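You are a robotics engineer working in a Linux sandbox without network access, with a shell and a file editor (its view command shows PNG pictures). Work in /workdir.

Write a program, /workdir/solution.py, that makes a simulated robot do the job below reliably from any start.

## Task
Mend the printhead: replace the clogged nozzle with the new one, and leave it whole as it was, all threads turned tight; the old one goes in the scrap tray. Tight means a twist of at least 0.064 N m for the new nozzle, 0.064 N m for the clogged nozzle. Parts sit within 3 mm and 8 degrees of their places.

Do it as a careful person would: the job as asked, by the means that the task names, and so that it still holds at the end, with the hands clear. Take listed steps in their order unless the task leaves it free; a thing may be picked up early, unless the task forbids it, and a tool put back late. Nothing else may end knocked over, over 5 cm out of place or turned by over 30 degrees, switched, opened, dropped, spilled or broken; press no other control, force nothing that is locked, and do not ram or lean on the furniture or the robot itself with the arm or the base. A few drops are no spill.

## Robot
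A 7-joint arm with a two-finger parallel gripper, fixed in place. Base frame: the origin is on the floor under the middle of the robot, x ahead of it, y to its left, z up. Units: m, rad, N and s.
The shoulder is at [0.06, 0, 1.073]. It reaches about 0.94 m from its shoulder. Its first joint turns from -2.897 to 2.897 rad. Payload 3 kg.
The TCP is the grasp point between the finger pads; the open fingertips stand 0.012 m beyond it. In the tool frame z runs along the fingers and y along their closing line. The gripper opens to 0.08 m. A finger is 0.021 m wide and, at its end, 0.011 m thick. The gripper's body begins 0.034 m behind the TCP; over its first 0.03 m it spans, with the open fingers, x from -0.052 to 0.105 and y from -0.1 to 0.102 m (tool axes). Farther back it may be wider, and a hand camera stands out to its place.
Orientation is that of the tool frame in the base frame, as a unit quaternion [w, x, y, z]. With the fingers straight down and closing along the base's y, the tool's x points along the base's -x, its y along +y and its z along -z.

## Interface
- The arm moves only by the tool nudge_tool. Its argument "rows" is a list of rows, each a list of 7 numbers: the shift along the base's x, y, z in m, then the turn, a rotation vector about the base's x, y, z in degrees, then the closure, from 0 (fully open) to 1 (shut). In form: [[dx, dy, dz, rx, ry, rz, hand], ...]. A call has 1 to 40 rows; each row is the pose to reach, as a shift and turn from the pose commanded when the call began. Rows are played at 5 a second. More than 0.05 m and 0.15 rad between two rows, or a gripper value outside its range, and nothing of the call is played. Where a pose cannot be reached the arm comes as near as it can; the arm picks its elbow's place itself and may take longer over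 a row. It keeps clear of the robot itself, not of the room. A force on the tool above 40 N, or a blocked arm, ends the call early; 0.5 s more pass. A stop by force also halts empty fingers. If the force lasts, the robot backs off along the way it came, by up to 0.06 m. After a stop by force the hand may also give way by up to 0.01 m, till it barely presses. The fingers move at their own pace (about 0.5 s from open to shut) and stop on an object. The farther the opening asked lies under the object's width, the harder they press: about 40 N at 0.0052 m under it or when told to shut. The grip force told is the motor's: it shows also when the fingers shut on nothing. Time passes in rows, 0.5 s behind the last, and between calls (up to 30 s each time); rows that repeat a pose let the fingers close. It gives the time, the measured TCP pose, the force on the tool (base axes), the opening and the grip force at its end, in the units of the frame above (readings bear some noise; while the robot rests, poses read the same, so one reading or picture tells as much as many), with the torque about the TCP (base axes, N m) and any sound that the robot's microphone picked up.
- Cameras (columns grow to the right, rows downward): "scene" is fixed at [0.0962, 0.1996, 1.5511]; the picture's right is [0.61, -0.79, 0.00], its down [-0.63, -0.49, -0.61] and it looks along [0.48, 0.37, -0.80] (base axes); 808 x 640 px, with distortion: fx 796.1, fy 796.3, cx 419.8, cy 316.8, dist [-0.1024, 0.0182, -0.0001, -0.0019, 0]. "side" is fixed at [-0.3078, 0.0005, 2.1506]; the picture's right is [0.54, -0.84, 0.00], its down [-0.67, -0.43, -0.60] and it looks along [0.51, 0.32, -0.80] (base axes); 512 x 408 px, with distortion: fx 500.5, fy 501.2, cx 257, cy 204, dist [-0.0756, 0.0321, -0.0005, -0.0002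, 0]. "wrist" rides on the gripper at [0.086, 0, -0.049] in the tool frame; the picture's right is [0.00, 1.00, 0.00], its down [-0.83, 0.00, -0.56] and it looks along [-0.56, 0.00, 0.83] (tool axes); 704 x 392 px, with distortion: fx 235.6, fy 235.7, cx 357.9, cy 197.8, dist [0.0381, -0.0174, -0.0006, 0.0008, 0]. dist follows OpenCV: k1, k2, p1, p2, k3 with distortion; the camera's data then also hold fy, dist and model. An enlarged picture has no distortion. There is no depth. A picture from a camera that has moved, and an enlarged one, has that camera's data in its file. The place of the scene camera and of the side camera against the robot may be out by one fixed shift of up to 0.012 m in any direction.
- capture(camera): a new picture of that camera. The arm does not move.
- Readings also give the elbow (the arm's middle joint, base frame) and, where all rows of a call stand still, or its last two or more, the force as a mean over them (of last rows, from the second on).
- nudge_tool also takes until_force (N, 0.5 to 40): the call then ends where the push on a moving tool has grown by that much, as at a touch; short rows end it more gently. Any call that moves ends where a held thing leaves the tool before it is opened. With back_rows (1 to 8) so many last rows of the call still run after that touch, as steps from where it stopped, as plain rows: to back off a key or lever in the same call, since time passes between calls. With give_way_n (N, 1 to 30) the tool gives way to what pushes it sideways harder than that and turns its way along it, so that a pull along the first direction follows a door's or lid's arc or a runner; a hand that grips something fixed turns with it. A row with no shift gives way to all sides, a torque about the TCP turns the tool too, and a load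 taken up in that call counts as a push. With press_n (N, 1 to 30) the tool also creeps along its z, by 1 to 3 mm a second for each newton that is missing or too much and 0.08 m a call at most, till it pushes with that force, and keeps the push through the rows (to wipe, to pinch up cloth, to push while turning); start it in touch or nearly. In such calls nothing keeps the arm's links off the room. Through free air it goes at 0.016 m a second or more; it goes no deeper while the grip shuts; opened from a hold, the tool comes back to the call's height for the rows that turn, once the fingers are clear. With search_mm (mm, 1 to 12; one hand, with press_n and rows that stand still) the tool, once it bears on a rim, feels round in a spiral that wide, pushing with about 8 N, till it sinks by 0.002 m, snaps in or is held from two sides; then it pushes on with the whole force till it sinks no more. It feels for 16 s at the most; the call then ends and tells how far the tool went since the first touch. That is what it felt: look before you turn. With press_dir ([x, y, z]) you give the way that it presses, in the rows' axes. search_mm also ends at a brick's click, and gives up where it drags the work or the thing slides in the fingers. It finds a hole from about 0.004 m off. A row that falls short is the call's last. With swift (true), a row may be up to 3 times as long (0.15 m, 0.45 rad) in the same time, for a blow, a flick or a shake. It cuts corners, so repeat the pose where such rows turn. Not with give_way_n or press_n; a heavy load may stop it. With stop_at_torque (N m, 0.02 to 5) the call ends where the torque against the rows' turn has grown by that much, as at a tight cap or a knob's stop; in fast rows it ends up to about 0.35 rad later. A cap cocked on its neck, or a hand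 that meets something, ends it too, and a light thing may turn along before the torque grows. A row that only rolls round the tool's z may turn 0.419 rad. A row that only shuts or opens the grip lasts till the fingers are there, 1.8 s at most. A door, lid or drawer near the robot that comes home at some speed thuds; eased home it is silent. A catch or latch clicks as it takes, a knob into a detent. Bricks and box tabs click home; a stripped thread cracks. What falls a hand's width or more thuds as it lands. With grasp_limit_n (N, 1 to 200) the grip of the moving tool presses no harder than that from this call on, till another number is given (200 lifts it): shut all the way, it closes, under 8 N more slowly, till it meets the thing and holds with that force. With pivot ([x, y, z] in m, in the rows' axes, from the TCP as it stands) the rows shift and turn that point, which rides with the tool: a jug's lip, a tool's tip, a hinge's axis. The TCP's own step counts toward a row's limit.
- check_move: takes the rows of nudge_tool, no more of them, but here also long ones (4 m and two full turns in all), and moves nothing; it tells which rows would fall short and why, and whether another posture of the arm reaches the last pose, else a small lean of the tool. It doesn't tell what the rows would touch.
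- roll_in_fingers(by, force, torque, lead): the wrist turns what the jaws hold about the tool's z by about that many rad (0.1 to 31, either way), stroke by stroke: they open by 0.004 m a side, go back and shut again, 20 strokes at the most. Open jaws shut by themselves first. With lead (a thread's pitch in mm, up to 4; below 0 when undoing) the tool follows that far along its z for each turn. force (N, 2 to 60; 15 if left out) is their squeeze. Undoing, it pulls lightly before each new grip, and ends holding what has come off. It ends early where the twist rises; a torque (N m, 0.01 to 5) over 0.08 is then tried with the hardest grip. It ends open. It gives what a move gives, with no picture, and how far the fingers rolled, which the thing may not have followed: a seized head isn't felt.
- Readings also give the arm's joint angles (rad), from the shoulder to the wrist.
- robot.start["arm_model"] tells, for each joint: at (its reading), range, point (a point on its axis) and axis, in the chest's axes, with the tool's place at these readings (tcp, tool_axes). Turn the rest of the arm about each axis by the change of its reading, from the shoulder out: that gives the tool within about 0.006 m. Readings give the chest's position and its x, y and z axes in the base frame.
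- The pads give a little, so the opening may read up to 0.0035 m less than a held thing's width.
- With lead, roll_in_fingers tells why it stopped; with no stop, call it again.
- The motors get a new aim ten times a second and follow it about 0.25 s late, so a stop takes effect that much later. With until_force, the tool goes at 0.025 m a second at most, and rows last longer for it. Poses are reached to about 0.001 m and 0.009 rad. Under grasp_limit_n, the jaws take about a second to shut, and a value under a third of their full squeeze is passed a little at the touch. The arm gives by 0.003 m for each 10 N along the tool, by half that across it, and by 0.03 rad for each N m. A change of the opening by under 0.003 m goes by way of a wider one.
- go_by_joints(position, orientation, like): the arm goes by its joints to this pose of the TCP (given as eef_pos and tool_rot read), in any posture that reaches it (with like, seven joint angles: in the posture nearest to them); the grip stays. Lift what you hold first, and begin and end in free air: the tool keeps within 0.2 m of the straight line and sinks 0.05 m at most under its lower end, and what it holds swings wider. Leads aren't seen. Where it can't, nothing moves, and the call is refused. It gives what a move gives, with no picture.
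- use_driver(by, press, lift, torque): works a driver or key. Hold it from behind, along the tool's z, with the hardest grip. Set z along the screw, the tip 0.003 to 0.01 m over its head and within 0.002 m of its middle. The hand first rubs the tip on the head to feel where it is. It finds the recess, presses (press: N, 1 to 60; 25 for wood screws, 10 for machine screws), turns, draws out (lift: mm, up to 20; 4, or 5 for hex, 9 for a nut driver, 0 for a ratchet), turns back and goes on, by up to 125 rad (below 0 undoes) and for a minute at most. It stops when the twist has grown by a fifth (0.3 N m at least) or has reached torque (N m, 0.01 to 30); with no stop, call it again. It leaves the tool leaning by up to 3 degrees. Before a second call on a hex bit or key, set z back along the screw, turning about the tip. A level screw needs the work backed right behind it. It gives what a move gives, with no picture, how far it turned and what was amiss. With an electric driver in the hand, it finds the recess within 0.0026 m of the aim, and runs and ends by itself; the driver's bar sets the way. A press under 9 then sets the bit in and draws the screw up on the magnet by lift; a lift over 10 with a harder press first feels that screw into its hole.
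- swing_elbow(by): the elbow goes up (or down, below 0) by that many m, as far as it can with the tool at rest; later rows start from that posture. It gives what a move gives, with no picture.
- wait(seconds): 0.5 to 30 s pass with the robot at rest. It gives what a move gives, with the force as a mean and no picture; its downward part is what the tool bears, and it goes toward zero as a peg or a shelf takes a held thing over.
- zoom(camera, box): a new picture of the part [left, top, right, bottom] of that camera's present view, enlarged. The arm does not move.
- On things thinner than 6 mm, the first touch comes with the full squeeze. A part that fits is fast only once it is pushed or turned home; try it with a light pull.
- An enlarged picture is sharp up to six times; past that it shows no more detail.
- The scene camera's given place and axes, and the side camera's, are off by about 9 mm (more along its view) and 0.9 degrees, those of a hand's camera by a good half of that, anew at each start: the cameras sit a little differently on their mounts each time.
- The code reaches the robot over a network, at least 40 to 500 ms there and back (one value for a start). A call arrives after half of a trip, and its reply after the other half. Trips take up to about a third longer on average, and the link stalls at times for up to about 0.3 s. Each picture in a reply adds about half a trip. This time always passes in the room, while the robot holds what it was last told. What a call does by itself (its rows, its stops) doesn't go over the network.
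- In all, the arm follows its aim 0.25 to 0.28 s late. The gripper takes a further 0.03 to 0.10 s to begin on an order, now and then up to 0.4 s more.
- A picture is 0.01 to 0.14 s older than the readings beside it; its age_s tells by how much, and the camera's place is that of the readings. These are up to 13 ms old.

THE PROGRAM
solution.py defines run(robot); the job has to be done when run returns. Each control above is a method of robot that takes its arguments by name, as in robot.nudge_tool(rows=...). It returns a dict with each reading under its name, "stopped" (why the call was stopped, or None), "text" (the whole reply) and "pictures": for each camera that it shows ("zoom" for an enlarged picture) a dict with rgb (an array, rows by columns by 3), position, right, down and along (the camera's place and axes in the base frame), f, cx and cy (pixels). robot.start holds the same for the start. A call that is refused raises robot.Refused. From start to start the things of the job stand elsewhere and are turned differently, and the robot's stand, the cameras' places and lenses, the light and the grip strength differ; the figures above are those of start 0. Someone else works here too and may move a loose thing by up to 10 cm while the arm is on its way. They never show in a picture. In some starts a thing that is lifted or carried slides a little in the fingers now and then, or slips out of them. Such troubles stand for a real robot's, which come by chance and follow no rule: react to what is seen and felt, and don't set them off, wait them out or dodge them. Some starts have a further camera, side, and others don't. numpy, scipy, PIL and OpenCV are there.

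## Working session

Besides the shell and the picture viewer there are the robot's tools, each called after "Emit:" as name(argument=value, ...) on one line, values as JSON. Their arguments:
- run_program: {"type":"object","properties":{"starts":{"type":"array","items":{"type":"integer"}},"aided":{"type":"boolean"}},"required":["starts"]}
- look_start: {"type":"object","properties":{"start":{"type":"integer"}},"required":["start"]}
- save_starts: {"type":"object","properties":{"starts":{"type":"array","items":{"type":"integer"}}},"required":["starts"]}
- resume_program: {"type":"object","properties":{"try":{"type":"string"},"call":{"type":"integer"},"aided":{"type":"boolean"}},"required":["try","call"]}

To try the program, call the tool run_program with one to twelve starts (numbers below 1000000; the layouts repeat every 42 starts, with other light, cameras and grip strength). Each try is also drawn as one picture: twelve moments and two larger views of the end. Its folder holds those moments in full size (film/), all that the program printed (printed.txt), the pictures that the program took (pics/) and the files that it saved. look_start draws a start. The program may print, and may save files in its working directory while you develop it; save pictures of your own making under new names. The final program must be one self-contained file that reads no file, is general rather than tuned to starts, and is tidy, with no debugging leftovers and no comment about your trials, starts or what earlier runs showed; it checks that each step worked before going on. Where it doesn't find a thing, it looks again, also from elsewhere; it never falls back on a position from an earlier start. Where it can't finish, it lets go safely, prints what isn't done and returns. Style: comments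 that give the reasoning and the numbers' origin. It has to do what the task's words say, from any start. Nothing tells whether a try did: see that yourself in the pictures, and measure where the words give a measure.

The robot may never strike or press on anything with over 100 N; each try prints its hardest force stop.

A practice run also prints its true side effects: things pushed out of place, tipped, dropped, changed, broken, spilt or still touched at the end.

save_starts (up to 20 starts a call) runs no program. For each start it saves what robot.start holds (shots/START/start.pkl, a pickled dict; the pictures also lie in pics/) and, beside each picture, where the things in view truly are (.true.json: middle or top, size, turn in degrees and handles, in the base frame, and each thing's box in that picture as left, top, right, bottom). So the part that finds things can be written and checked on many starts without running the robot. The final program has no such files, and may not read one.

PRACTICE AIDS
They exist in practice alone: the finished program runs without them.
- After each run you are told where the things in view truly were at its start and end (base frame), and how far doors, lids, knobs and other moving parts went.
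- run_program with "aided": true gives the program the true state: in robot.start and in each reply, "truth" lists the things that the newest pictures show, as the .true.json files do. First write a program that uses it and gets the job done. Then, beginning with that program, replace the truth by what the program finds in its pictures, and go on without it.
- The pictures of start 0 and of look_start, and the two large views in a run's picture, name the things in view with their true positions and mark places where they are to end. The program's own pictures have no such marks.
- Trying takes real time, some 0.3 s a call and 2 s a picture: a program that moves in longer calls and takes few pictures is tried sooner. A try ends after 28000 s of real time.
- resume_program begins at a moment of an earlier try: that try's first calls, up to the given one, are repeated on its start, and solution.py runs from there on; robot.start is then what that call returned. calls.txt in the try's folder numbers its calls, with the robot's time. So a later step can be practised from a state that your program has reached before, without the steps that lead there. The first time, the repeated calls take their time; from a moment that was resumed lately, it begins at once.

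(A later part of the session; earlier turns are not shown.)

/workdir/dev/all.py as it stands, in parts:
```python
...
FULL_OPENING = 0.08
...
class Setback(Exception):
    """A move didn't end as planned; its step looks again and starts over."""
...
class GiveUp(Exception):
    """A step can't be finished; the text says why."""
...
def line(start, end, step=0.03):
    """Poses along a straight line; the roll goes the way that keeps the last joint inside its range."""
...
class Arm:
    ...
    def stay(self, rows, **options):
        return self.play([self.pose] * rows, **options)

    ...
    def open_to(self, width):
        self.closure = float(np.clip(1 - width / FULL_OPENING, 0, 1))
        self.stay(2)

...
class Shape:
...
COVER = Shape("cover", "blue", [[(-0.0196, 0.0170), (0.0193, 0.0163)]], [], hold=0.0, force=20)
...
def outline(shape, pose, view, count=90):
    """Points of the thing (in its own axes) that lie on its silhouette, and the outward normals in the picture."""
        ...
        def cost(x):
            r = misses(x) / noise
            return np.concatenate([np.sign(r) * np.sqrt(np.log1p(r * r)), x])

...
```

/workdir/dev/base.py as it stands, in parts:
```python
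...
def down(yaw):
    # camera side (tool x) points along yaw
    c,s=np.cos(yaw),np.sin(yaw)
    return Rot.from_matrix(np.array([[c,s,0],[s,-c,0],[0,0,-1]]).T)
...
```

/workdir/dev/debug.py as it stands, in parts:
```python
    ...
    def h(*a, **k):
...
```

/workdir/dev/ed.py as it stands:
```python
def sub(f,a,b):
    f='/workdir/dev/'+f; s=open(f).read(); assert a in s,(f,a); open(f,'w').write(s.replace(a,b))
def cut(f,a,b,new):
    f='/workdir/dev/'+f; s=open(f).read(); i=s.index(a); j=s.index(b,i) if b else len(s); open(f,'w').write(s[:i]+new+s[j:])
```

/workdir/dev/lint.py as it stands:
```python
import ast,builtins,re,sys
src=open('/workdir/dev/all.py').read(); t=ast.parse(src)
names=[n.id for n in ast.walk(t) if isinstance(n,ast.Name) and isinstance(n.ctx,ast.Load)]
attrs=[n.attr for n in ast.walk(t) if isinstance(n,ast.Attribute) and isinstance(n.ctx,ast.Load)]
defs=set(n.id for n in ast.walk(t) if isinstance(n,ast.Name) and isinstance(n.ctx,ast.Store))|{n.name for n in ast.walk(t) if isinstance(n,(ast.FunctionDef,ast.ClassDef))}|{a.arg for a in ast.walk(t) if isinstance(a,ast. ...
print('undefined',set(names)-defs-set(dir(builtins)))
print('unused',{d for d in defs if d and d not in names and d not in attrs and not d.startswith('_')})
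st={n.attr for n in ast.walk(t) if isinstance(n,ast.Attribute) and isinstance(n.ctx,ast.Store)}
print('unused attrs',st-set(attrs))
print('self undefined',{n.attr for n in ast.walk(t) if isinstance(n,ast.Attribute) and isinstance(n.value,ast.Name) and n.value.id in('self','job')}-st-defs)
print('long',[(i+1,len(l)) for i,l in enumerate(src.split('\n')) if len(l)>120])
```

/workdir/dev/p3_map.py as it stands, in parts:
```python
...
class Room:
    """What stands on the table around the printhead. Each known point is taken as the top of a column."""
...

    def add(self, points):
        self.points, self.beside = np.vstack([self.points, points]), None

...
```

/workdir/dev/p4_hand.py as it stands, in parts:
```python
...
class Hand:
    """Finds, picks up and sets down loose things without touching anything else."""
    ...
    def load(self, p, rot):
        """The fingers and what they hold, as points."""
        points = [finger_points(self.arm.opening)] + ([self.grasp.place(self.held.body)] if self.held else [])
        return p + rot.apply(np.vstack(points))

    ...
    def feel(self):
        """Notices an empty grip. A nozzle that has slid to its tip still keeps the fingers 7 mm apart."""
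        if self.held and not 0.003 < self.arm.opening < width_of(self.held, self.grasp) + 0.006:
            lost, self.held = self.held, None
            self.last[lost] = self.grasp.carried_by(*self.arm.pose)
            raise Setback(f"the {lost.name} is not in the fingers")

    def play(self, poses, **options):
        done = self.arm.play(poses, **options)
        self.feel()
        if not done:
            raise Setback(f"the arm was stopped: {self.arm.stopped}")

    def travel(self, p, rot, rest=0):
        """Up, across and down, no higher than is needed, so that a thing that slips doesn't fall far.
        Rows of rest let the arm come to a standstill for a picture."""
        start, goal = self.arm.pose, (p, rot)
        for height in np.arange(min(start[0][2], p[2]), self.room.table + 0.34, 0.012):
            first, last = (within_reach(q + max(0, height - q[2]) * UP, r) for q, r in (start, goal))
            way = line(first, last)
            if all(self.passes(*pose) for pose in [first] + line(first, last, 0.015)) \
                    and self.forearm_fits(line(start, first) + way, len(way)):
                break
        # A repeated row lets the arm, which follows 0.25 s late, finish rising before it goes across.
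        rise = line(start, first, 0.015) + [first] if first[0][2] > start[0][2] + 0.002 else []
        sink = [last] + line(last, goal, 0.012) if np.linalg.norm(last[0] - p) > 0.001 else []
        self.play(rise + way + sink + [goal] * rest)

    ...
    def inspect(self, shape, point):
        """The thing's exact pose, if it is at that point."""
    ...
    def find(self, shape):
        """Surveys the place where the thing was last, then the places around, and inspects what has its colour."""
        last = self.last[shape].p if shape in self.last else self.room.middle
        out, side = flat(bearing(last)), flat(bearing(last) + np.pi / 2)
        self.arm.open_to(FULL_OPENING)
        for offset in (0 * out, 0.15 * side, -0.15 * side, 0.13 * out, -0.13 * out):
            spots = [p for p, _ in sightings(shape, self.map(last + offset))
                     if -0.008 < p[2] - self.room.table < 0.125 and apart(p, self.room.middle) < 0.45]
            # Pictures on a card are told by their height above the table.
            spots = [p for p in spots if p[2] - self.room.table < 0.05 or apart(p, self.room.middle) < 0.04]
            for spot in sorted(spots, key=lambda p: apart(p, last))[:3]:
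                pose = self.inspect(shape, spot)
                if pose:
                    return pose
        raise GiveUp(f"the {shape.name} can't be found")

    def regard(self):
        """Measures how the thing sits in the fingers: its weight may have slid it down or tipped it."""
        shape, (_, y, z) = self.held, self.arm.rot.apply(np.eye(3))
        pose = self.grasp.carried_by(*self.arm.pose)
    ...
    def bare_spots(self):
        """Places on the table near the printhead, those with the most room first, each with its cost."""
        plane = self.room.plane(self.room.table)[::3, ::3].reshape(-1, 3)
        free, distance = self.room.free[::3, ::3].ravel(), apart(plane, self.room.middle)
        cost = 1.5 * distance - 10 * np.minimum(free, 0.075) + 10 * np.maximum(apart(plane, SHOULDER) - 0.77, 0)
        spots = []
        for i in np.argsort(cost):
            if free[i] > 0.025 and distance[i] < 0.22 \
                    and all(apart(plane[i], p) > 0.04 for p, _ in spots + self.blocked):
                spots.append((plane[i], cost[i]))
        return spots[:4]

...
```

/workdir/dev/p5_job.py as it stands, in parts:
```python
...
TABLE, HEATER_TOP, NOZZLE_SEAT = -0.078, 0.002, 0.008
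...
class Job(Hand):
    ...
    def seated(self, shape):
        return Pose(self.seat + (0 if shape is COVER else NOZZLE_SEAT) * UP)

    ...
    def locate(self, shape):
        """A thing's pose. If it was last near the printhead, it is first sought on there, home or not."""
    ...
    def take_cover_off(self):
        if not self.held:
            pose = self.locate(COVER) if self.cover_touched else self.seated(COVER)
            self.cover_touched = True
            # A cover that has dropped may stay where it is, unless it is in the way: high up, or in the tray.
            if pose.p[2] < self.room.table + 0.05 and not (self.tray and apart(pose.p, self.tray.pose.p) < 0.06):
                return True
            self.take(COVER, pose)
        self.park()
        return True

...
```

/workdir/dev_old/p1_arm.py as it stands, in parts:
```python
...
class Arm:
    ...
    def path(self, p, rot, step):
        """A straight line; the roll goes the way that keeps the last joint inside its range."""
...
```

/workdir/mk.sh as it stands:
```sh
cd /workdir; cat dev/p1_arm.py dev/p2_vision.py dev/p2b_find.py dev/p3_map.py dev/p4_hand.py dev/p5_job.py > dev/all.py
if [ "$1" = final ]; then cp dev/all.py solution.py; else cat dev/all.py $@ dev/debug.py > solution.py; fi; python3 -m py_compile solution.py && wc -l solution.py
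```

View /workdir/c.png

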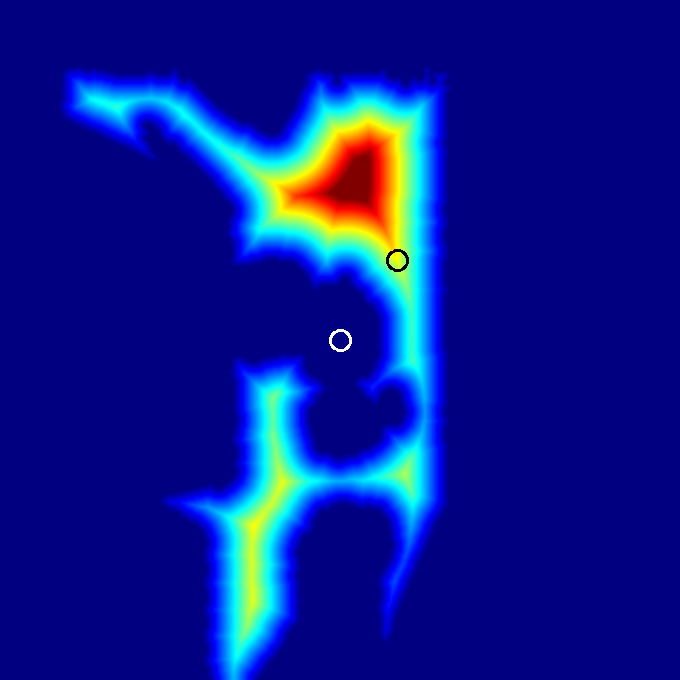

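```bash
cd /workdir; cat > /tmp/e5.py <<'EOF'
exec(open('/workdir/dev/ed.py').read())
sub('p3_map.py','''    def add(self, points):''','''    def inland(self):
        """For each cell, how far it is inside the table top's outline."""
        top = np.zeros(self.free.shape, np.uint8)
        cv2.fillConvexPoly(top, cv2.convexHull(cv2.findNonZero(np.uint8(self.free > 0))), 1)
        return ndimage.distance_transform_edt(top) * self.CELL

    def add(self, points):''')
sub('p4_hand.py','''        """Places on the table near the printhead, those with the most room first, each with its cost."""''',
'''        """The best few places on the table, each with its cost: near the printhead, with room for the fingers,
        in easy reach, and so far from the edges that a thing that falls over doesn't roll off."""''')
sub('p4_hand.py','''        spots = []
        for i in np.argsort(cost):''','''        cost += 6 * np.maximum(0.16 - self.room.inland()[::3, ::3].ravel(), 0)
        spots = []
        for i in np.argsort(cost):''')
sub('p4_hand.py','''        done = self.arm.play(poses, **options)
        self.feel()
        if not done:
            raise Setback(f"the arm was stopped: {self.arm.stopped}")
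''','''        if self.arm.play(poses, **options):
            return self.feel()
        reason = self.arm.stopped
        self.arm.stay(3)  # fingers that have lost their load need this long to shut
        self.feel()
        raise Setback(f"the arm was stopped: {reason}")
''')
sub('p4_hand.py','''        """Up, across and down, no higher than is needed, so that a thing that slips doesn't fall far.
        Rows of rest let the arm come to a standstill for a picture."""''','''        """Up, across and down. A thing that slips shouldn't fall far or be flung, so it is carried no higher than
        is needed, at 0.06 m a second. Rows of rest let the arm come to a standstill for a picture."""''')
sub('p4_hand.py','''            way = line(first, last)
''','''            way = line(first, last, 0.012 if self.held else 0.03)
''')
sub('p4_hand.py','''        self.arm.open_to(FULL_OPENING)
        for offset in (0 * out,''','''        self.arm.open_to(FULL_OPENING)
        outcome = GiveUp(f"the {shape.name} can't be found")
        for offset in (0 * out,''')
sub('p4_hand.py','''                pose = self.inspect(shape, spot)
                if pose:
                    return pose
        raise GiveUp(f"the {shape.name} can't be found")
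''','''                try:
                    pose = self.inspect(shape, spot)
                except NoRoom as no_room:  # worth another attempt, if the thing is nowhere else
                    pose, outcome = None, no_room
                if pose:
                    return pose
        raise outcome
''')
sub('p5_job.py','''            pose = self.locate(COVER) if self.cover_touched else self.seated(COVER)
''','''            try:
                pose = self.locate(COVER) if self.cover_touched else self.seated(COVER)
            except GiveUp:  # it is off the printhead, and will be sought again when it is needed
                return True
''')
EOF
python3 /tmp/e5.py; sh mk.sh; python3 dev/lint.py; cat > /tmp/t.py <<'EOF'
import sys; sys.path.insert(0,'/workdir/dev')
from all import *
import glob
ims=[]
fs=sorted(glob.glob('/workdir/runs/034*/map021.npz')+glob.glob('/workdir/runs/02[234]*/map021.npz'))[:24]
for f in fs:
    d=np.load(f); m=d['middle']; h=Hand.__new__(Hand); h.blocked=[]; h.room=Room(m,m[2]+TABLE); h.room.free=d['free']
    sp=h.bare_spots(); inl=h.room.inland()
    im=cv2.applyColorMap(np.uint8(np.clip(d['free']/0.12,0,1)*255),cv2.COLORMAP_JET); im[inl==0]=0; im=im[::-1,::-1].copy()
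    for k,p in enumerate([m]+[s[0] for s in sp]): cv2.circle(im,(int(170-(p[1]-m[1])/0.003),int(170-(p[0]-m[0])/0.003)),6 if k<2 else 2,(255,255,255) if k==0 else (255,0,255),2)
    im=im[60:280,60:280].copy(); cv2.putText(im,f.split('/')[3][4:],(2,14),0,0.5,(255,255,255),1); ims.append(im)
ims+=[ims[0]*0]*(-len(ims)%6)
cv2.imwrite('/workdir/c.png',np.vstack([np.hstack(ims[i:i+6]) for i in range(0,len(ims),6)]))
EOF
python3 /tmp/t.py
```

```text
1654 solution.py
undefined set()
unused {'run'}
unused attrs set()
self undefined set()
long []
```

View /workdir/c.png

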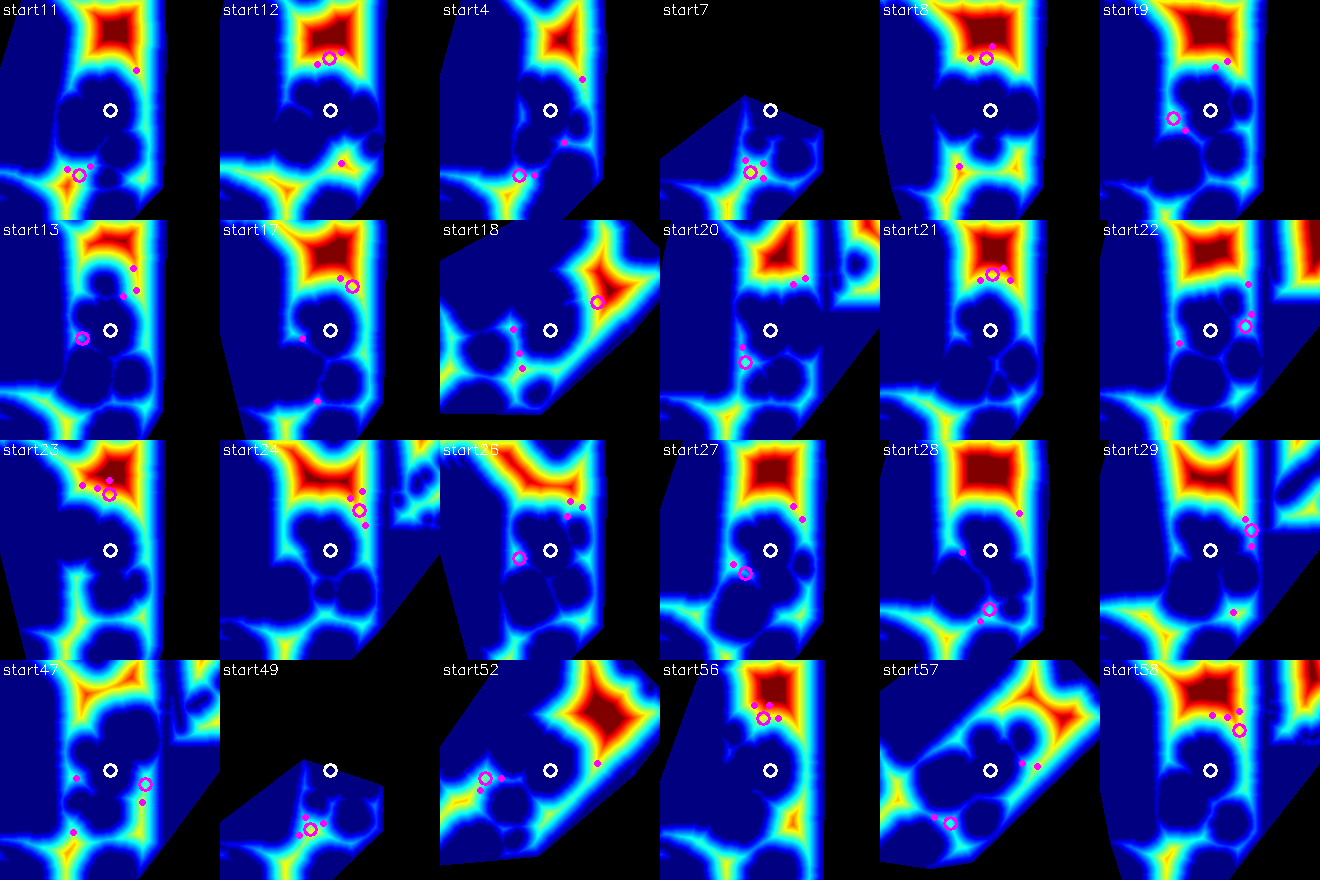

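```bash
cd /workdir; ls; wc -l dev/*.py; cat dev/p3_map.py
```

```text
__pycache__
c.png
c2.png
crop.py
dev
dev_old
lg.sh
m0.png
m12.png
m18.png
m24.png
m6.png
mk.sh
pics
runs
shots
solution.py
start0
tab.py
  1577 dev/all.py
    38 dev/base.py
    77 dev/debug.py
     4 dev/ed.py
    26 dev/fv.py
    27 dev/harness.py
    10 dev/harness2.py
    23 dev/ld.py
    11 dev/lint.py
    12 dev/mont.py
    12 dev/mv.py
   270 dev/p1_arm.py
   250 dev/p2_vision.py
    46 dev/p2b_find.py
   225 dev/p3_map.py
   408 dev/p4_hand.py
   378 dev/p5_job.py
     7 dev/plan.py
     1 dev/plan_.py
    13 dev/t_cal.py
    25 dev/t_cal2.py
    10 dev/t_check.py
    10 dev/t_dark.py
     9 dev/t_end.py
    24 dev/t_guess.py
     7 dev/t_id.py
    18 dev/t_ik.py
    21 dev/t_ik2.py
    27 dev/t_ik3.py
    15 dev/t_mount.py
    14 dev/t_ov.py
    28 dev/t_reg.py
    16 dev/t_reg2.py
     7 dev/t_room.py
    31 dev/t_shape.py
    14 dev/t_sight.py
    13 dev/t_st.py
  3704 total


# ------------------------------------------------------------------------------------------- the surroundings

SMALL_THINGS = 0.13  # all that stands on the table is lower than this, but for the cards


def box_corners(xs, ys, zs):
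    return np.array([[x, y, z] for x in xs for y in ys for z in zs])


def finger_parts(opening):
    """The fingers as the hand's camera shows them, in the tool frame: pads and flaring shanks, with 1 mm to spare."""
    parts = []
    for side in (-1, 1):
        def slab(half_width, inner, outer, zs):
            return box_corners((-half_width, half_width), side * (opening / 2 + np.array([inner, outer])), zs)
        parts.append(slab(0.0095, -0.0005, 0.0135, (0.0102, -0.0098)))
        parts.append(np.vstack([slab(0.0105, 0.006, 0.0145, [-0.007]), slab(0.0115, 0.011, 0.028, [-0.022]),
                                slab(0.0115, 0.004, 0.028, [-0.036])]))
    return parts


def edge_points(views):
    """Points in space on the edges that the first view shows: each level plane is tried in turn, and a pixel
    lies on the one that makes the other views agree with it best. Plain surfaces give no points."""
    first = views[0]
    eye = first.pose()[0]
    width, height = (int(n) for n in first.size)
    corners = np.float32([[0.2, 0.1], [0.8, 0.1], [0.8, 0.6], [0.2, 0.6]]) * np.float32(first.size)
    base = max(np.linalg.norm(v.pose()[0] - eye) for v in views)
    # Steps of about a pixel of parallax, from the floor to 0.12 m under the camera.
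    inverse = np.arange(1 / eye[2], 1 / 0.12, 0.8 / (first.f * base))

    def detail(view):
        # Shadows move with the arm, so only the fine detail is compared.
        image = np.sqrt(view.rgb + 4)
        return image - cv2.GaussianBlur(image, (0, 0), 4)

    reference, others = detail(first), [(v, detail(v), 1 - v.hand_mask()) for v in views[1:]]
    slope = np.hypot(*(cv2.Sobel(reference, -1, *d, scale=1 / 8) for d in ((1, 0), (0, 1)))).max(axis=2)
    clear = cv2.erode(1 - first.hand_mask(), np.ones((7, 7), np.uint8), borderValue=0)
    rows, columns = np.nonzero((slope > 0.16) & (clear > 0))
    costs = np.full((len(inverse), len(rows)), 9.0, np.float32)
    flags = cv2.WARP_INVERSE_MAP | cv2.INTER_LINEAR
    for i, z in enumerate(eye[2] - 1 / inverse):
        total, count = np.zeros(len(rows)), np.zeros(len(rows))
        for view, image, shown in others:
            warp = cv2.getPerspectiveTransform(corners, np.float32(view.project(first.at_height(corners, z))))
            difference = cv2.absdiff(cv2.warpPerspective(image, warp, (width, height), flags=flags), reference)
            valid = cv2.warpPerspective(shown, warp, (width, height), flags=cv2.WARP_INVERSE_MAP)[rows, columns]
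            total += cv2.blur(difference, (5, 5))[rows, columns].mean(axis=1) * valid
            count += valid
        costs[i] = np.where(count >= 2, total / np.maximum(count, 1), 9.0)
    best, each = costs.argmin(axis=0).clip(1, len(inverse) - 2), np.arange(len(rows))
    low, before, after = costs[best, each], costs[best - 1, each], costs[best + 1, each]
    rival = np.where(np.abs(np.arange(len(inverse))[:, None] - best) > 3, costs, 9.0).min(axis=0)
    contrast = cv2.blur(np.abs(reference), (5, 5))[rows, columns].mean(axis=1)
    sure = (low < 0.65 * rival) & (low < 0.6 * contrast) & (np.maximum(before, after) < 9)
    between = (0.5 * (before - after) / np.maximum(before + after - 2 * low, 1e-6)).clip(-0.5, 0.5)
    z = eye[2] - 1 / (inverse[best] + between * (inverse[1] - inverse[0]))
    return first.at_height(np.column_stack([columns, rows])[sure], z[sure, None])


def without_strays(points, table):
    """Mismatches give lone points, or thin streaks high in the air; the table's own grain gives very low ones."""
    points = points[points[:, 2] > table + 0.006]
    tree = cKDTree(points)
    high = points[:, 2] > table + SMALL_THINGS
    cubes = cKDTree(np.unique(np.round(points, 2), axis=0))
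    keep = tree.query_ball_point(points, 0.007, return_length=True) >= 6
    keep[high] &= cubes.query_ball_point(points[high], 0.03, return_length=True) >= 16  # a streak fills about 10
    return points[keep]


def cards(points, table):
    """A card shows only its print, and that in part. Large leaning planes are filled in, up to a card's 0.27 m."""
    points, random = points[points[:, 2] > table + 0.03], np.random.default_rng(0)
    while len(points) > 400:
        a, b, c = points[random.integers(len(points), size=(3, 200))]
        normals = np.cross(b - a, c - a) + 1e-12
        normals /= np.linalg.norm(normals, axis=1, keepdims=True)
        close = np.abs(points @ normals.T - (a * normals).sum(axis=1)) < 0.004
        inside = close[:, close.sum(axis=0).argmax()]
        card, points = points[inside], points[~inside]
        middle = card.mean(axis=0)
        normal = np.linalg.svd(card - middle, full_matrices=False)[2][2]
        if len(card) < 400 or abs(normal[2]) > 0.7:
            return
        sideways = unit(np.cross(normal, UP))
        slope = np.cross(sideways, normal) / np.cross(sideways, normal)[2]
        # A card's print covers many squares of 1 cm above all the small things; things in a row by chance don't.
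        squares = np.unique(np.round(np.column_stack([(card - middle) @ sideways, card[:, 2] - table]) * 100), axis=0)
        columns, counts = np.unique(squares[:, 0], return_counts=True)
        columns = columns[counts >= 3] / 100
        if np.count_nonzero(squares[:, 1] > 100 * SMALL_THINGS) > 25 and len(columns) and abs(normal[2]) > 0.15:
            spots = box_corners(np.arange(columns[0] - 0.02, columns[-1] + 0.02, 0.004), np.arange(0, 0.27, 0.006), [0])
            yield middle + spots[:, :1] * sideways + (spots[:, 1:2] + table - middle[2]) * slope


def surface(xs, ys, zs, step):
    """Points all over a box."""
    grid = box_corners(*(np.linspace(a, b, int(np.ceil(abs(b - a) / step)) + 1) for a, b in (xs, ys, zs)))
    return grid[np.any(np.isclose(grid, grid.min(axis=0)) | np.isclose(grid, grid.max(axis=0)), axis=1)]


# The hand in the tool frame, with the task's spans: its body, the camera, and the wrist behind them.
HAND = np.vstack([surface((-0.052, 0.04), (-0.06, 0.06), (-0.1, -0.034), 0.01),
                  surface((-0.035, 0.035), (-0.102, 0.102), (-0.12, -0.034), 0.01),
                  surface((0.04, 0.105), (-0.025, 0.025), (-0.09, -0.034), 0.01),
                  surface((-0.055, 0.055), (-0.055, 0.055), (-0.29, -0.12), 0.03)])
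# The forearm about the wrist's centre, in the axes that Links.wrists gives: it bulges 0.135 m to one side.
FOREARM = surface((-0.27, 0.055), (-0.055, 0.135), (-0.055, 0.055), 0.02)


def finger_points(opening):
    return np.vstack([surface((-0.0105, 0.0105), side * (opening / 2 + np.array(ys)), zs, 0.005)
                      for side in (-1, 1) for ys, zs in (((0, 0.012), (-0.009, FINGERTIP)),
                                                         ((0.005, 0.02), (-0.016, -0.009)),
                                                         ((0.005, 0.027), (-0.034, -0.02)))])


class Room:
    """What stands on the table around the printhead. Each known point is taken as the top of a column."""

    CELL, CELLS, LEVEL, LEVELS = 0.003, 340, 0.004, 80

    def __init__(self, middle, table):
        self.middle, self.table = middle, table
        self.corner = middle[:2] - self.CELL * self.CELLS / 2
        self.points = np.zeros((0, 3))
        self.fixed = np.zeros((0, 3))
        self.free = self.beside = None

    def cells(self, points):
        return tuple(np.clip(np.round((points[:, :2] - self.corner) / self.CELL).astype(int), 0, self.CELLS - 1).T)

    def plane(self, z):
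        """The middles of all cells at a height."""
        xs, ys = np.meshgrid(*(c + self.CELL * np.arange(self.CELLS) for c in self.corner), indexing="ij")
        return np.dstack([xs, ys, np.full_like(xs, z)])

    def update(self, views):
        """Takes in a survey; what it can't see stays as it was."""
        first = views[0]
        points = without_strays(edge_points(views), self.table)
        old = self.points[~first.shows(self.points)]
        self.points, self.beside = np.vstack([old, points, *cards(points, self.table)]), None
        self.free = self.bare_table(first)

    def bare_table(self, view):
        """For each cell, how far it is from anything that isn't plain grey table top."""
        plane = self.plane(self.table)
        colour = np.log(cv2.GaussianBlur(sample(view.rgb, view.project(plane)), (0, 0), 1) + 8)
        slope = np.hypot(*(cv2.Sobel(colour, -1, *d, scale=1 / 8) for d in ((1, 0), (0, 1)))).max(axis=2)
        plain = (slope < 0.022) & (np.ptp(colour, axis=2) < 0.3) & view.shows(plane)
        labels, _ = ndimage.label(ndimage.binary_opening(plain, iterations=2))
        near = apart(plane, self.middle) < 0.15
        table = 1 + np.bincount(labels[near], minlength=2)[1:].argmax()
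        return ndimage.distance_transform_edt(labels == table) * self.CELL

    def inland(self):
        """For each cell, how far it is inside the table top's outline."""
        top = np.zeros(self.free.shape, np.uint8)
        cv2.fillConvexPoly(top, cv2.convexHull(cv2.findNonZero(np.uint8(self.free > 0))), 1)
        return ndimage.distance_transform_edt(top) * self.CELL

    def add(self, points):
        self.points, self.beside = np.vstack([self.points, points]), None

    def erase(self, points):
        """Takes a thing out, with a survey's scatter about it: 7 mm, and twice that along the view from above."""
        thing = cKDTree(np.vstack([points, points + 0.008 * UP]))
        self.points, self.beside = self.points[thing.query(self.points)[0] > 0.007], None

    def build(self):
        points = np.vstack([self.points, self.fixed])
        heights = np.zeros((self.CELLS, self.CELLS), np.float32)
        np.maximum.at(heights, self.cells(points), points[:, 2] - self.table)
        levels = (np.uint8(heights < self.LEVEL * (k + 0.5)) for k in range(self.LEVELS))
        self.beside = self.CELL * np.array([cv2.distanceTransform(empty, cv2.DIST_L2, 5) for empty in levels])

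    def gap(self, points):
        """The least distance, up to 0.03 m, from these points to anything that stands on the table."""
        if self.beside is None:
            self.build()
        down = np.arange(8)[:, None]
        levels = np.floor((points[:, 2] - self.table) / self.LEVEL).astype(int) - down
        beside = self.beside[(levels.clip(0, self.LEVELS - 1), *self.cells(points))]
        return min(0.03, np.hypot(beside, down * self.LEVEL).min())


class Tray:
    """The scrap tray: 0.1 by 0.085 m, its rim 0.022 m and its floor 0.004 m above the table."""

    HALF, RIM, FLOOR = np.array([0.05, 0.0425]), 0.022, 0.004

    def __init__(self, middle, yaw):
        self.pose = Pose(middle, Rotation.from_rotvec(yaw * UP))
        x, y = self.HALF
        box = surface((-x, x), (-y, y), (0.008, self.RIM), 0.004)
        self.walls = self.pose.place(box[np.any(np.isclose(np.abs(box[:, :2]), self.HALF), axis=1)])

    @classmethod
    def seen_in(cls, views, room):
        """The red patch of the tray's size, seen from above at half its height; a part of it may be hidden."""
        plane = room.plane(room.table + cls.RIM / 2)
        shown = np.array([view.shows(plane) for view in views])
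        red = np.array([sample(view.mask("red"), view.project(plane)) > 0 for view in views]) & shown
        labels, count = ndimage.label(ndimage.binary_closing(2 * red.sum(axis=0) > shown.sum(axis=0), iterations=2))
        for label in 1 + np.argsort(-np.bincount(labels.ravel())[1:])[:3]:
            corners = cv2.boxPoints(cv2.minAreaRect(np.float32(plane[labels == label][:, :2])))
            short, long = sorted(np.diff(corners[:3], axis=0), key=np.linalg.norm)
            if np.all(np.abs(np.linalg.norm([long, short], axis=1) - 2 * cls.HALF - 0.004) < 0.018):
                return cls([*corners.mean(axis=0), room.table], np.arctan2(long[1], long[0]))
        return None

    def holds(self, points):
        local = self.pose.rot.inv().apply(points - self.pose.p)
        return np.all(np.abs(local[:, :2]) < self.HALF + 0.003) and local[:, 2].min() < self.RIM - 0.008

    def still_there(self, view):
        floor = self.pose.place(box_corners(*(np.linspace(-h, h, 12) * 0.85 for h in self.HALF), [self.RIM / 2]))
        floor = floor[view.shows(floor)]
        return len(floor) < 20 or sample(view.mask("reddish"), view.project(floor)[None]).mean() > 0.75
```

```bash
cd /workdir; cat dev/p4_hand.py
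```

```text
# ------------------------------------------------------------------------------------ looking and handling

SPARE_OPENING = 0.018  # 9 mm beside a thing for each finger
MAP_ERROR = 0.005      # the scatter of a survey's points
SURVEY_HEIGHT = 0.31   # above the table: the fingertips pass 0.03 m over the cards


class HandCamera:
    def __init__(self, robot, arm):
        self.robot, self.arm, self.lens = robot, arm, Lens()
        self.first, self.first_pose = View(robot.start["pictures"]["wrist"], self.lens), arm.pose
        self.offset = self.first.given_rot.inv().apply(self.first.given_p - arm.p)

    def view(self, picture):
        fingers = [self.arm.p + self.arm.rot.apply(part) for part in finger_parts(self.arm.opening)]
        view = View(picture, self.lens, fingers)
        # The place that comes with a picture is up to 0.7 mm out; the TCP's reading is steadier.
        view.given_p = self.arm.p + view.given_rot.apply(self.offset)
        return view

    def wide(self):
        return self.view(self.robot.capture(camera="wrist")["pictures"]["wrist"])

    def close_up(self, point, half):
        """An enlarged picture that shows `half` m to each side of a point."""
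        point = Pose(point).seen_from(*self.arm.pose).carried_by(*self.first_pose).p
        size = self.first.size
        extent = size / 2 * np.clip(2 * half * self.first.f / self.first.depth(point) / size[1], 1 / 6, 1)
        middle = np.clip(self.first.project(point), extent, size - extent)
        box = [int(n) for n in (*(middle - extent), *(middle + extent))]
        return self.view(self.robot.zoom(camera="wrist", box=box)["pictures"]["zoom"])

    def eye(self, p, rot):
        return Pose(self.first.pose()[0]).seen_from(*self.first_pose).carried_by(p, rot).p


def closed_end(pose, views):
    """Above 0 if the cover's axis points to its closed end. Only that end has a dark hole of radius 4.5 mm with
    brighter blue all round it. The hole is sought 3 mm either way along the axis, to allow for the pose's error."""
    votes = 0.0
    for view in views:
        for end in (1, -1):
            facing = end * pose.axis @ unit(view.pose()[0] - pose.p - end * COVER.top * pose.axis)
            if facing > 0.15:
                circles = rings(product(end * COVER.top + np.arange(-0.003, 0.003, 0.0003), (0.002, 0.008)))
                blue = np.log(sample(view.rgb[..., 2], view.project(pose.place(circles)).reshape(-1, 60, 2)) + 8)
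                contrast = (np.percentile(blue[1::2], 10, axis=1) - np.median(blue[::2], axis=1)).max()
                votes += end * facing * np.clip(contrast - 0.2, -0.2, 0.4)
    return votes


def identify(shape, point, views):
    """The pose of a thing near a point, however it lies, and the share of its outline that was found."""
    near = [(count, p) for p, count in sightings(shape, views) if np.linalg.norm(p - point) < 0.04]
    if near:
        point = max(near, key=lambda sighting: sighting[0] - 20 * np.linalg.norm(sighting[1] - point))[1]
    # Seen from above, a nozzle's outline is the same either way up; but it can't stand on its tip.
    lowest = -1 if shape is COVER else -0.45
    tries = {90: 1, 45: 8, 15: 16, 0: 24, -15: 16, -45: 8, -90: 1}  # so many headings at each elevation
    axes = [flat(2 * np.pi * k / n) * np.cos(np.radians(e)) + np.sin(np.radians(e)) * UP
            for e, n in tries.items() for k in range(n)]
    guesses = sorted((Pose(point - shape.middle * axis, turn_between(UP, axis)) for axis in axes if axis[2] >= lowest),
                     key=lambda pose: -sum(overlap(shape, pose, view) for view in views))
    fits = []
    for guess in guesses:
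        if len(fits) < 3 and all(angle_between(guess.axis, tried.axis) > 0.6 for tried, _, _ in fits):
            basis = shifts_along(np.eye(3), 0.01) + turns_about(across(guess.axis), 0.4)
            fits.append((guess, *fit(shape, guess, views, basis)))
    pose, share = max((result[1:] for result in fits), key=lambda result: result[1] * (result[0].axis[2] >= lowest))
    if shape is COVER and closed_end(pose, views) < 0:
        turned = Pose(pose.p, turn_between(UP, -pose.axis))
        return fit(shape, turned, views, shifts_along(np.eye(3), 0.01) + turns_about(across(pose.axis), 0.4), 0.003)
    return pose, share


class Hand:
    """Finds, picks up and sets down loose things without touching anything else."""

    def __init__(self, robot):
        self.arm = Arm(robot)
        self.camera = HandCamera(robot, self.arm)
        self.room = None
        self.held = self.grasp = None  # the shape in the fingers and its pose in the tool frame
        self.last = {}                 # each shape's last known pose
        self.held_as = {}              # and its turn in the tool frame when it was let go
        self.blocked = []              # the poses in which the fingers met something unforeseen
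        self.margin = MAP_ERROR

    # ---- moving

    def room_for(self, points):
        return min(self.room.gap(points), points[:, 2].min() - self.room.table)

    def clearance(self, p, rot):
        """The room that the hand's body has to spare in a pose."""
        return self.room_for(p + rot.apply(HAND)) - self.margin

    def forearm_fits(self, way, last):
        """Whether the forearm is clear in so many last poses of a way from here. Its touch would not be felt,
        so it keeps off by more than half the spacing of its points."""
        wrists = list(self.arm.links.wrists(self.arm.joints, way))[-last:]
        return all(self.room_for(centre + FOREARM @ axes) > 0.012 for centre, axes in wrists)

    def load(self, p, rot):
        """The fingers and what they hold, as points."""
        points = [finger_points(self.arm.opening)] + ([self.grasp.place(self.held.body)] if self.held else [])
        return p + rot.apply(np.vstack(points))

    def choose(self, options, opening=None):
        """The best of some (cost, p, rot): in reach, with room to spare and with little roll. The fingers, if their
        opening is given, feel their way, so a lack of room for them is only a cost."""
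        ranked, p = [], self.room.middle
        for cost, p, rot in options:
            roll, reach = roll_and_lean(p, rot)[0], spare_reach(p, rot)
            if not (ROLLS[0] < roll < ROLLS[1] and reach > 0.002):
                continue
            gap = self.clearance(p, rot)
            if gap < 0:
                continue
            cost += 0.02 * abs(roll) + 5 * max(0, 0.012 - reach) + 30 * max(0, 0.012 - gap)
            if opening:
                finger_gap = self.room.gap(p + rot.apply(finger_points(opening)))
                cost += 60 * max(0, 0.007 - finger_gap) + (2 if finger_gap == 0 else 0)
            cost += 3 * sum(np.linalg.norm(p - q) < 0.01 and (rot * r.inv()).magnitude() < 0.3 for q, r in self.blocked)
            ranked.append((cost, p, rot))
        poses = (pose for _, *pose in sorted(ranked, key=lambda option: option[0]))
        for pose in islice((pose for pose in poses if self.forearm_fits(line(self.arm.pose, pose), 1)), 25):
            if self.arm.can_reach(*pose):
                return pose
        raise NoRoom(p)

    def feel(self):
        """Notices an empty grip. A nozzle that has slid to its tip still keeps the fingers 7 mm apart."""
        if self.held and not 0.003 < self.arm.opening < width_of(self.held, self.grasp) + 0.006:
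            lost, self.held = self.held, None
            self.last[lost] = self.grasp.carried_by(*self.arm.pose)
            raise Setback(f"the {lost.name} is not in the fingers")

    def play(self, poses, **options):
        if self.arm.play(poses, **options):
            return self.feel()
        reason = self.arm.stopped
        self.arm.stay(3)  # fingers that have lost their load need this long to shut
        self.feel()
        raise Setback(f"the arm was stopped: {reason}")

    def travel(self, p, rot, rest=0):
        """Up, across and down. A thing that slips shouldn't fall far or be flung, so it is carried no higher than
        is needed, at 0.06 m a second. Rows of rest let the arm come to a standstill for a picture."""
        start, goal = self.arm.pose, (p, rot)
        for height in np.arange(min(start[0][2], p[2]), self.room.table + 0.34, 0.012):
            first, last = (within_reach(q + max(0, height - q[2]) * UP, r) for q, r in (start, goal))
            way = line(first, last, 0.012 if self.held else 0.03)
            if all(self.passes(*pose) for pose in [first] + line(first, last, 0.015)) \
                    and self.forearm_fits(line(start, first) + way, len(way)):
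                break
        # A repeated row lets the arm, which follows 0.25 s late, finish rising before it goes across.
        rise = line(start, first, 0.015) + [first] if first[0][2] > start[0][2] + 0.002 else []
        sink = [last] + line(last, goal, 0.012) if np.linalg.norm(last[0] - p) > 0.001 else []
        self.play(rise + way + sink + [goal] * rest)

    def passes(self, p, rot):
        """Things moved since the last survey are up to 0.041 m tall, so nothing travels lower than 0.05 m."""
        load = self.load(p, rot)
        return load[:, 2].min() > self.room.table + 0.05 and self.room.gap(load) > 0.01 \
            and self.clearance(p, rot) > 0.008

    def lower(self, p, rot, slack, force=3.5):
        """Goes down till it touches something (the force's noise is 0.5 N), which may be `slack` before the end."""
        self.arm.move(p, rot, step=0.005, until_force=force)
        self.feel()
        if self.arm.p[2] - p[2] > slack:
            self.blocked.append((p, rot))
            raise Setback("the hand met something on its way down")

    def rise(self, height):
        self.play(line(self.arm.pose, within_reach(self.arm.p + height * UP, self.arm.rot), 0.008))

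    # ---- looking

    def survey(self, place, height):
        """Four pictures a few cm apart, from high up on the robot's side of a place."""
        out, side = flat(bearing(place)), flat(bearing(place) + np.pi / 2)
        middle = np.append((SHOULDER + np.clip(apart(place, SHOULDER) - 0.16, 0.35, 0.68) * out)[:2], height)
        rot, views = tool_rolled(middle, 0), []
        if self.room:
            self.arm.straighten()
            self.travel(middle, rot)
        else:
            above = np.append(self.arm.p[:2], max(height, self.arm.p[2])), self.arm.rot
            self.play(line(self.arm.pose, above) + line(above, (middle, rot)))
        for offset in (0 * out, 0.05 * side, 0.04 * out, -0.05 * side):
            self.play(line(self.arm.pose, (middle + offset, rot)) + [(middle + offset, rot)] * 2)
            views.append(self.camera.wide())
        return views

    def map(self, place):
        views = self.survey(place, self.room.table + SURVEY_HEIGHT)
        self.room.update(views)
        return views

    def look_around(self, point, count=3, half=0.04):
        """Close-ups of a point from different sides, none of them hidden by what stands around."""
        options = []
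        for roll in np.radians(np.arange(-90, 151, 30)):
            rot = tool_rolled(point, roll)
            for back in np.arange(0, 0.13, 0.02):
                p = point - back * flat(bearing(point))
                p, _ = within_reach(np.append(p[:2], max(point[2] + 0.055, self.room.table + 0.115) + back / 3), rot)
                if self.passes(p, rot):
                    eye = self.camera.eye(p, rot)
                    sight = point + unit(eye - point) * np.arange(0.035, 0.12, 0.005)[:, None]
                    ahead = rot.inv().apply(point - eye)
                    if -0.1 < -ahead[0] / ahead[2] < 1.3:  # between the picture's top and the fingers
                        options.append((roll, p, rot, unit(eye - point), min(self.room.gap(sight), 0.012)))
                        break
        if len(options) < 2:
            raise NoRoom(point)

        def worth(chosen):
            spread = min(angle_between(a[3], b[3]) for a, b in combinations(chosen, 2))
            return min(spread, 0.6) + sum(30 * o[4] - 0.02 * abs(o[0]) for o in chosen)

        chosen, views = max(combinations(options, min(count, len(options))), key=worth), []
        now = roll_and_lean(*self.arm.pose)[0]
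        for _, p, rot, _, _ in chosen if abs(chosen[0][0] - now) < abs(chosen[-1][0] - now) else chosen[::-1]:
            self.travel(p, rot, rest=3)
            views.append(self.camera.close_up(point, half))
        return views

    def inspect(self, shape, point):
        """The thing's exact pose, if it is at that point."""
        views = self.look_around(point)
        pose, share = identify(shape, point, views)
        if share < 0.45:  # the right thing gives 0.6 or more, a wrong pose 0.3
            return None
        # Within 4 degrees, which is the error, it stands upright.
        return self.remember(shape, Pose(pose.p) if pose.axis[2] > 0.997 else pose)

    def remember(self, shape, pose):
        """A thing's turn about its own axis can't be seen, so the one last known is kept."""
        if shape in self.last:
            pose = Pose(pose.p, turn_between(self.last[shape].axis, pose.axis) * self.last[shape].rot)
        self.last[shape] = pose
        return pose

    def find(self, shape):
        """Surveys the place where the thing was last, then the places around, and inspects what has its colour."""
        last = self.last[shape].p if shape in self.last else self.room.middle
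        out, side = flat(bearing(last)), flat(bearing(last) + np.pi / 2)
        self.arm.open_to(FULL_OPENING)
        outcome = GiveUp(f"the {shape.name} can't be found")
        for offset in (0 * out, 0.15 * side, -0.15 * side, 0.13 * out, -0.13 * out):
            spots = [p for p, _ in sightings(shape, self.map(last + offset))
                     if -0.008 < p[2] - self.room.table < 0.125 and apart(p, self.room.middle) < 0.45]
            # Pictures on a card are told by their height above the table.
            spots = [p for p in spots if p[2] - self.room.table < 0.05 or apart(p, self.room.middle) < 0.04]
            for spot in sorted(spots, key=lambda p: apart(p, last))[:3]:
                try:
                    pose = self.inspect(shape, spot)
                except NoRoom as no_room:  # worth another attempt, if the thing is nowhere else
                    pose, outcome = None, no_room
                if pose:
                    return pose
        raise outcome

    def regard(self):
        """Measures how the thing sits in the fingers: its weight may have slid it down or tipped it."""
        shape, (_, y, z) = self.held, self.arm.rot.apply(np.eye(3))
        pose = self.grasp.carried_by(*self.arm.pose)
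        view = self.camera.close_up(pose.p + 0.005 * z, 0.04)
        down = unit(-UP + y[2] * y)

        def changed(slide, tip):
            return Pose(pose.p + slide * down, Rotation.from_rotvec(tip * y) * pose.rot)

        def worth(change):
            # Seen from one side, shade alone lets a wrong pose gain up to 0.05. So a change has to gain more
            # than that, and more again if it isn't a plain slide. Smaller ones are left to the sense of touch.
            slide, tip = change
            doubt = 0.05 * (any(change) + bool(tip)) + abs(slide) + 0.05 * abs(tip)
            return overlap(shape, changed(slide, tip), view, around=0.02) - doubt

        changes = product(np.arange(-4, 15) * 0.002, np.arange(-3, 4) * 0.25)
        self.grasp = changed(*max(changes, key=worth)).seen_from(*self.arm.pose)

    # ---- handling

    def grasps(self, shape, pose):
        """Grasps with the closing line level. The cost is the angle between axis and fingers, by which the hand
        will have to lean over the printhead. Grasps that are too steep for that, or askew because something
        stands in the hand's way, only serve to lay the thing down better."""
        upright = abs(pose.axis[2]) > 0.99
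        # An upright thing is best held as it was before; then it can go back turned as it was.
        heading = (pose.rot * self.held_as.get(shape, pose.rot).inv()).apply(X) if upright else pose.axis
        for turn in np.radians(np.arange(-180, 180, 15)):
            yaw = np.arctan2(heading[1], heading[0]) + turn
            liking = 0.2 * abs(turn) if upright and shape is COVER else 0
            for pitch in np.radians(np.arange(-40, 41, 10 if upright else 5)):
                rot = tool_down(yaw, pitch)
                axis = rot.inv().apply(pose.axis)
                p = pose.p - shape.hold * rot.apply(UP)
                p[2] += max(0, self.room.table + 0.001 - (p + rot.apply(finger_points(0)))[:, 2].min())
                if (pose.p - p) @ rot.apply(UP) < 0.0095:  # still on the pads
                    cost = abs(tilt_of(axis)) if can_mount(axis) else 3 + 0.2 * abs(pitch)
                    yield liking + cost + 3 * abs(axis[1]), p, rot

    def pick(self, shape, pose):
        self.room.erase(pose.place(shape.body))
        p, rot = self.choose(self.grasps(shape, pose), 2 * shape.radius + SPARE_OPENING)
        opening = width_of(shape, pose.seen_from(p, rot)) + SPARE_OPENING
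        tips = (p + rot.apply(finger_points(opening)))[:, 2].min()
        above = within_reach(p + (pose.place(shape.body)[:, 2].max() + 0.012 - tips) * UP, rot)
        self.arm.open_to(FULL_OPENING)
        self.room.add(pose.place(shape.body))
        self.travel(*above)
        self.room.erase(pose.place(shape.body))
        self.arm.settle(*above)
        # A last look, since someone may have moved it meanwhile.
        seen, share = fit(shape, pose, [self.camera.close_up(pose.p, 0.035)], shifts_along([X, Y], 0.003), 0.004)
        if share < 0.3 or apart(seen.p, pose.p) > 0.002:
            raise Setback(f"the {shape.name} is no longer where it was seen")
        self.arm.open_to(opening)
        self.lower(p, rot, 0.003)
        if not self.arm.stopped:
            self.arm.settle(p, rot)
        self.arm.grip(shape.force)
        self.take_hold(shape, pose)

    def take_hold(self, shape, pose):
        grasp = pose.seen_from(*self.arm.pose)
        self.held, self.grasp = shape, Pose(grasp.p * [1, 0, 1], grasp.rot)
        self.feel()

    def let_go(self):
        shape, self.held = self.held, None
        self.last[shape], self.held_as[shape] = self.grasp.carried_by(*self.arm.pose), self.grasp.rot
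        self.arm.open_to(width_of(shape, self.grasp) + SPARE_OPENING)

    def placing(self, foot, rot):
        """The TCP's place that puts the held thing's lowest point on `foot`, or its middle over it if it is level."""
        body = rot.apply(self.grasp.place(self.held.body))
        lowest = min(body[:, 2].min(), rot.apply(finger_points(self.arm.opening))[:, 2].min() - 0.001)
        base = body[body[:, 2] < body[:, 2].min() + 0.004].mean(axis=0)
        return foot - np.append(base[:2], lowest)

    def hover(self, options):
        """Goes above the best of some (cost, foot, rot) at which to set the held thing down, and gives these two."""
        p, rot = self.choose([(cost, self.placing(foot, rot), rot) for cost, foot, rot in options],
                             2 * self.held.radius + SPARE_OPENING)
        foot = p - self.placing(np.zeros(3), rot)
        self.travel(*within_reach(p + 0.055 * UP, rot))
        self.regard()
        return foot, rot

    def set_down(self, foot, rot):
        shape = self.held
        self.lower(self.placing(foot, rot) - 0.004 * UP, rot, 0.011, force=2.5)
        self.let_go()
        self.rise(0.05)
        self.room.add(self.last[shape].place(shape.body))

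    def bare_spots(self):
        """The best few places on the table, each with its cost: near the printhead, with room for the fingers,
        in easy reach, and so far from the edges that a thing that falls over doesn't roll off."""
        plane = self.room.plane(self.room.table)[::3, ::3].reshape(-1, 3)
        free, distance = self.room.free[::3, ::3].ravel(), apart(plane, self.room.middle)
        cost = 1.5 * distance - 10 * np.minimum(free, 0.075) + 10 * np.maximum(apart(plane, SHOULDER) - 0.77, 0)
        cost += 6 * np.maximum(0.16 - self.room.inland()[::3, ::3].ravel(), 0)
        spots = []
        for i in np.argsort(cost):
            if free[i] > 0.025 and distance[i] < 0.22 \
                    and all(apart(plane[i], p) > 0.04 for p, _ in spots + self.blocked):
                spots.append((plane[i], cost[i]))
        return spots[:4]

    def park(self):
        """Puts the held thing on bare table: upright if it can stand, else lying with its tip toward the robot,
        which is the easiest way to pick it up for mounting."""
        options, stands = [], self.held is COVER and abs(tilt_of(self.grasp.axis)) < 0.6
        for spot, cost in self.bare_spots():
            for yaw in np.radians(np.arange(0, 360, 20)):
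                for pitch in [tilt_of(self.grasp.axis)] if stands else np.radians(np.arange(-40, 51, 10)):
                    rot = tool_down(yaw, pitch)
                    axis = rot.apply(self.grasp.axis)
                    awkward = 0 if stands else 2 * abs(axis[2]) + 0.5 * axis @ flat(bearing(spot))
                    options.append((cost + awkward, spot, rot))
        foot, rot = self.hover(options)
        if stands:  # makes up for a slide on the way
            rot = turn_between(rot.apply(self.grasp.axis), UP) * rot
        self.set_down(foot, rot)


def width_of(shape, grasp):
    """The opening that a thing fills, with its pose given in the tool frame."""
    return 2 * np.abs(grasp.place(shape.body)[:, 1]).max()


def tilt_of(axis):
    """The angle of a held thing's axis (in the tool frame) from the fingers' line; above 0 toward the camera."""
    return np.arctan2(axis[0], -axis[2])


def can_mount(axis):
    """Over the printhead the hand has room to lean by 75 degrees with the camera on top, by 35 with it below."""
    return -0.62 < tilt_of(axis) < 1.32 and abs(axis[1]) < 0.15
```

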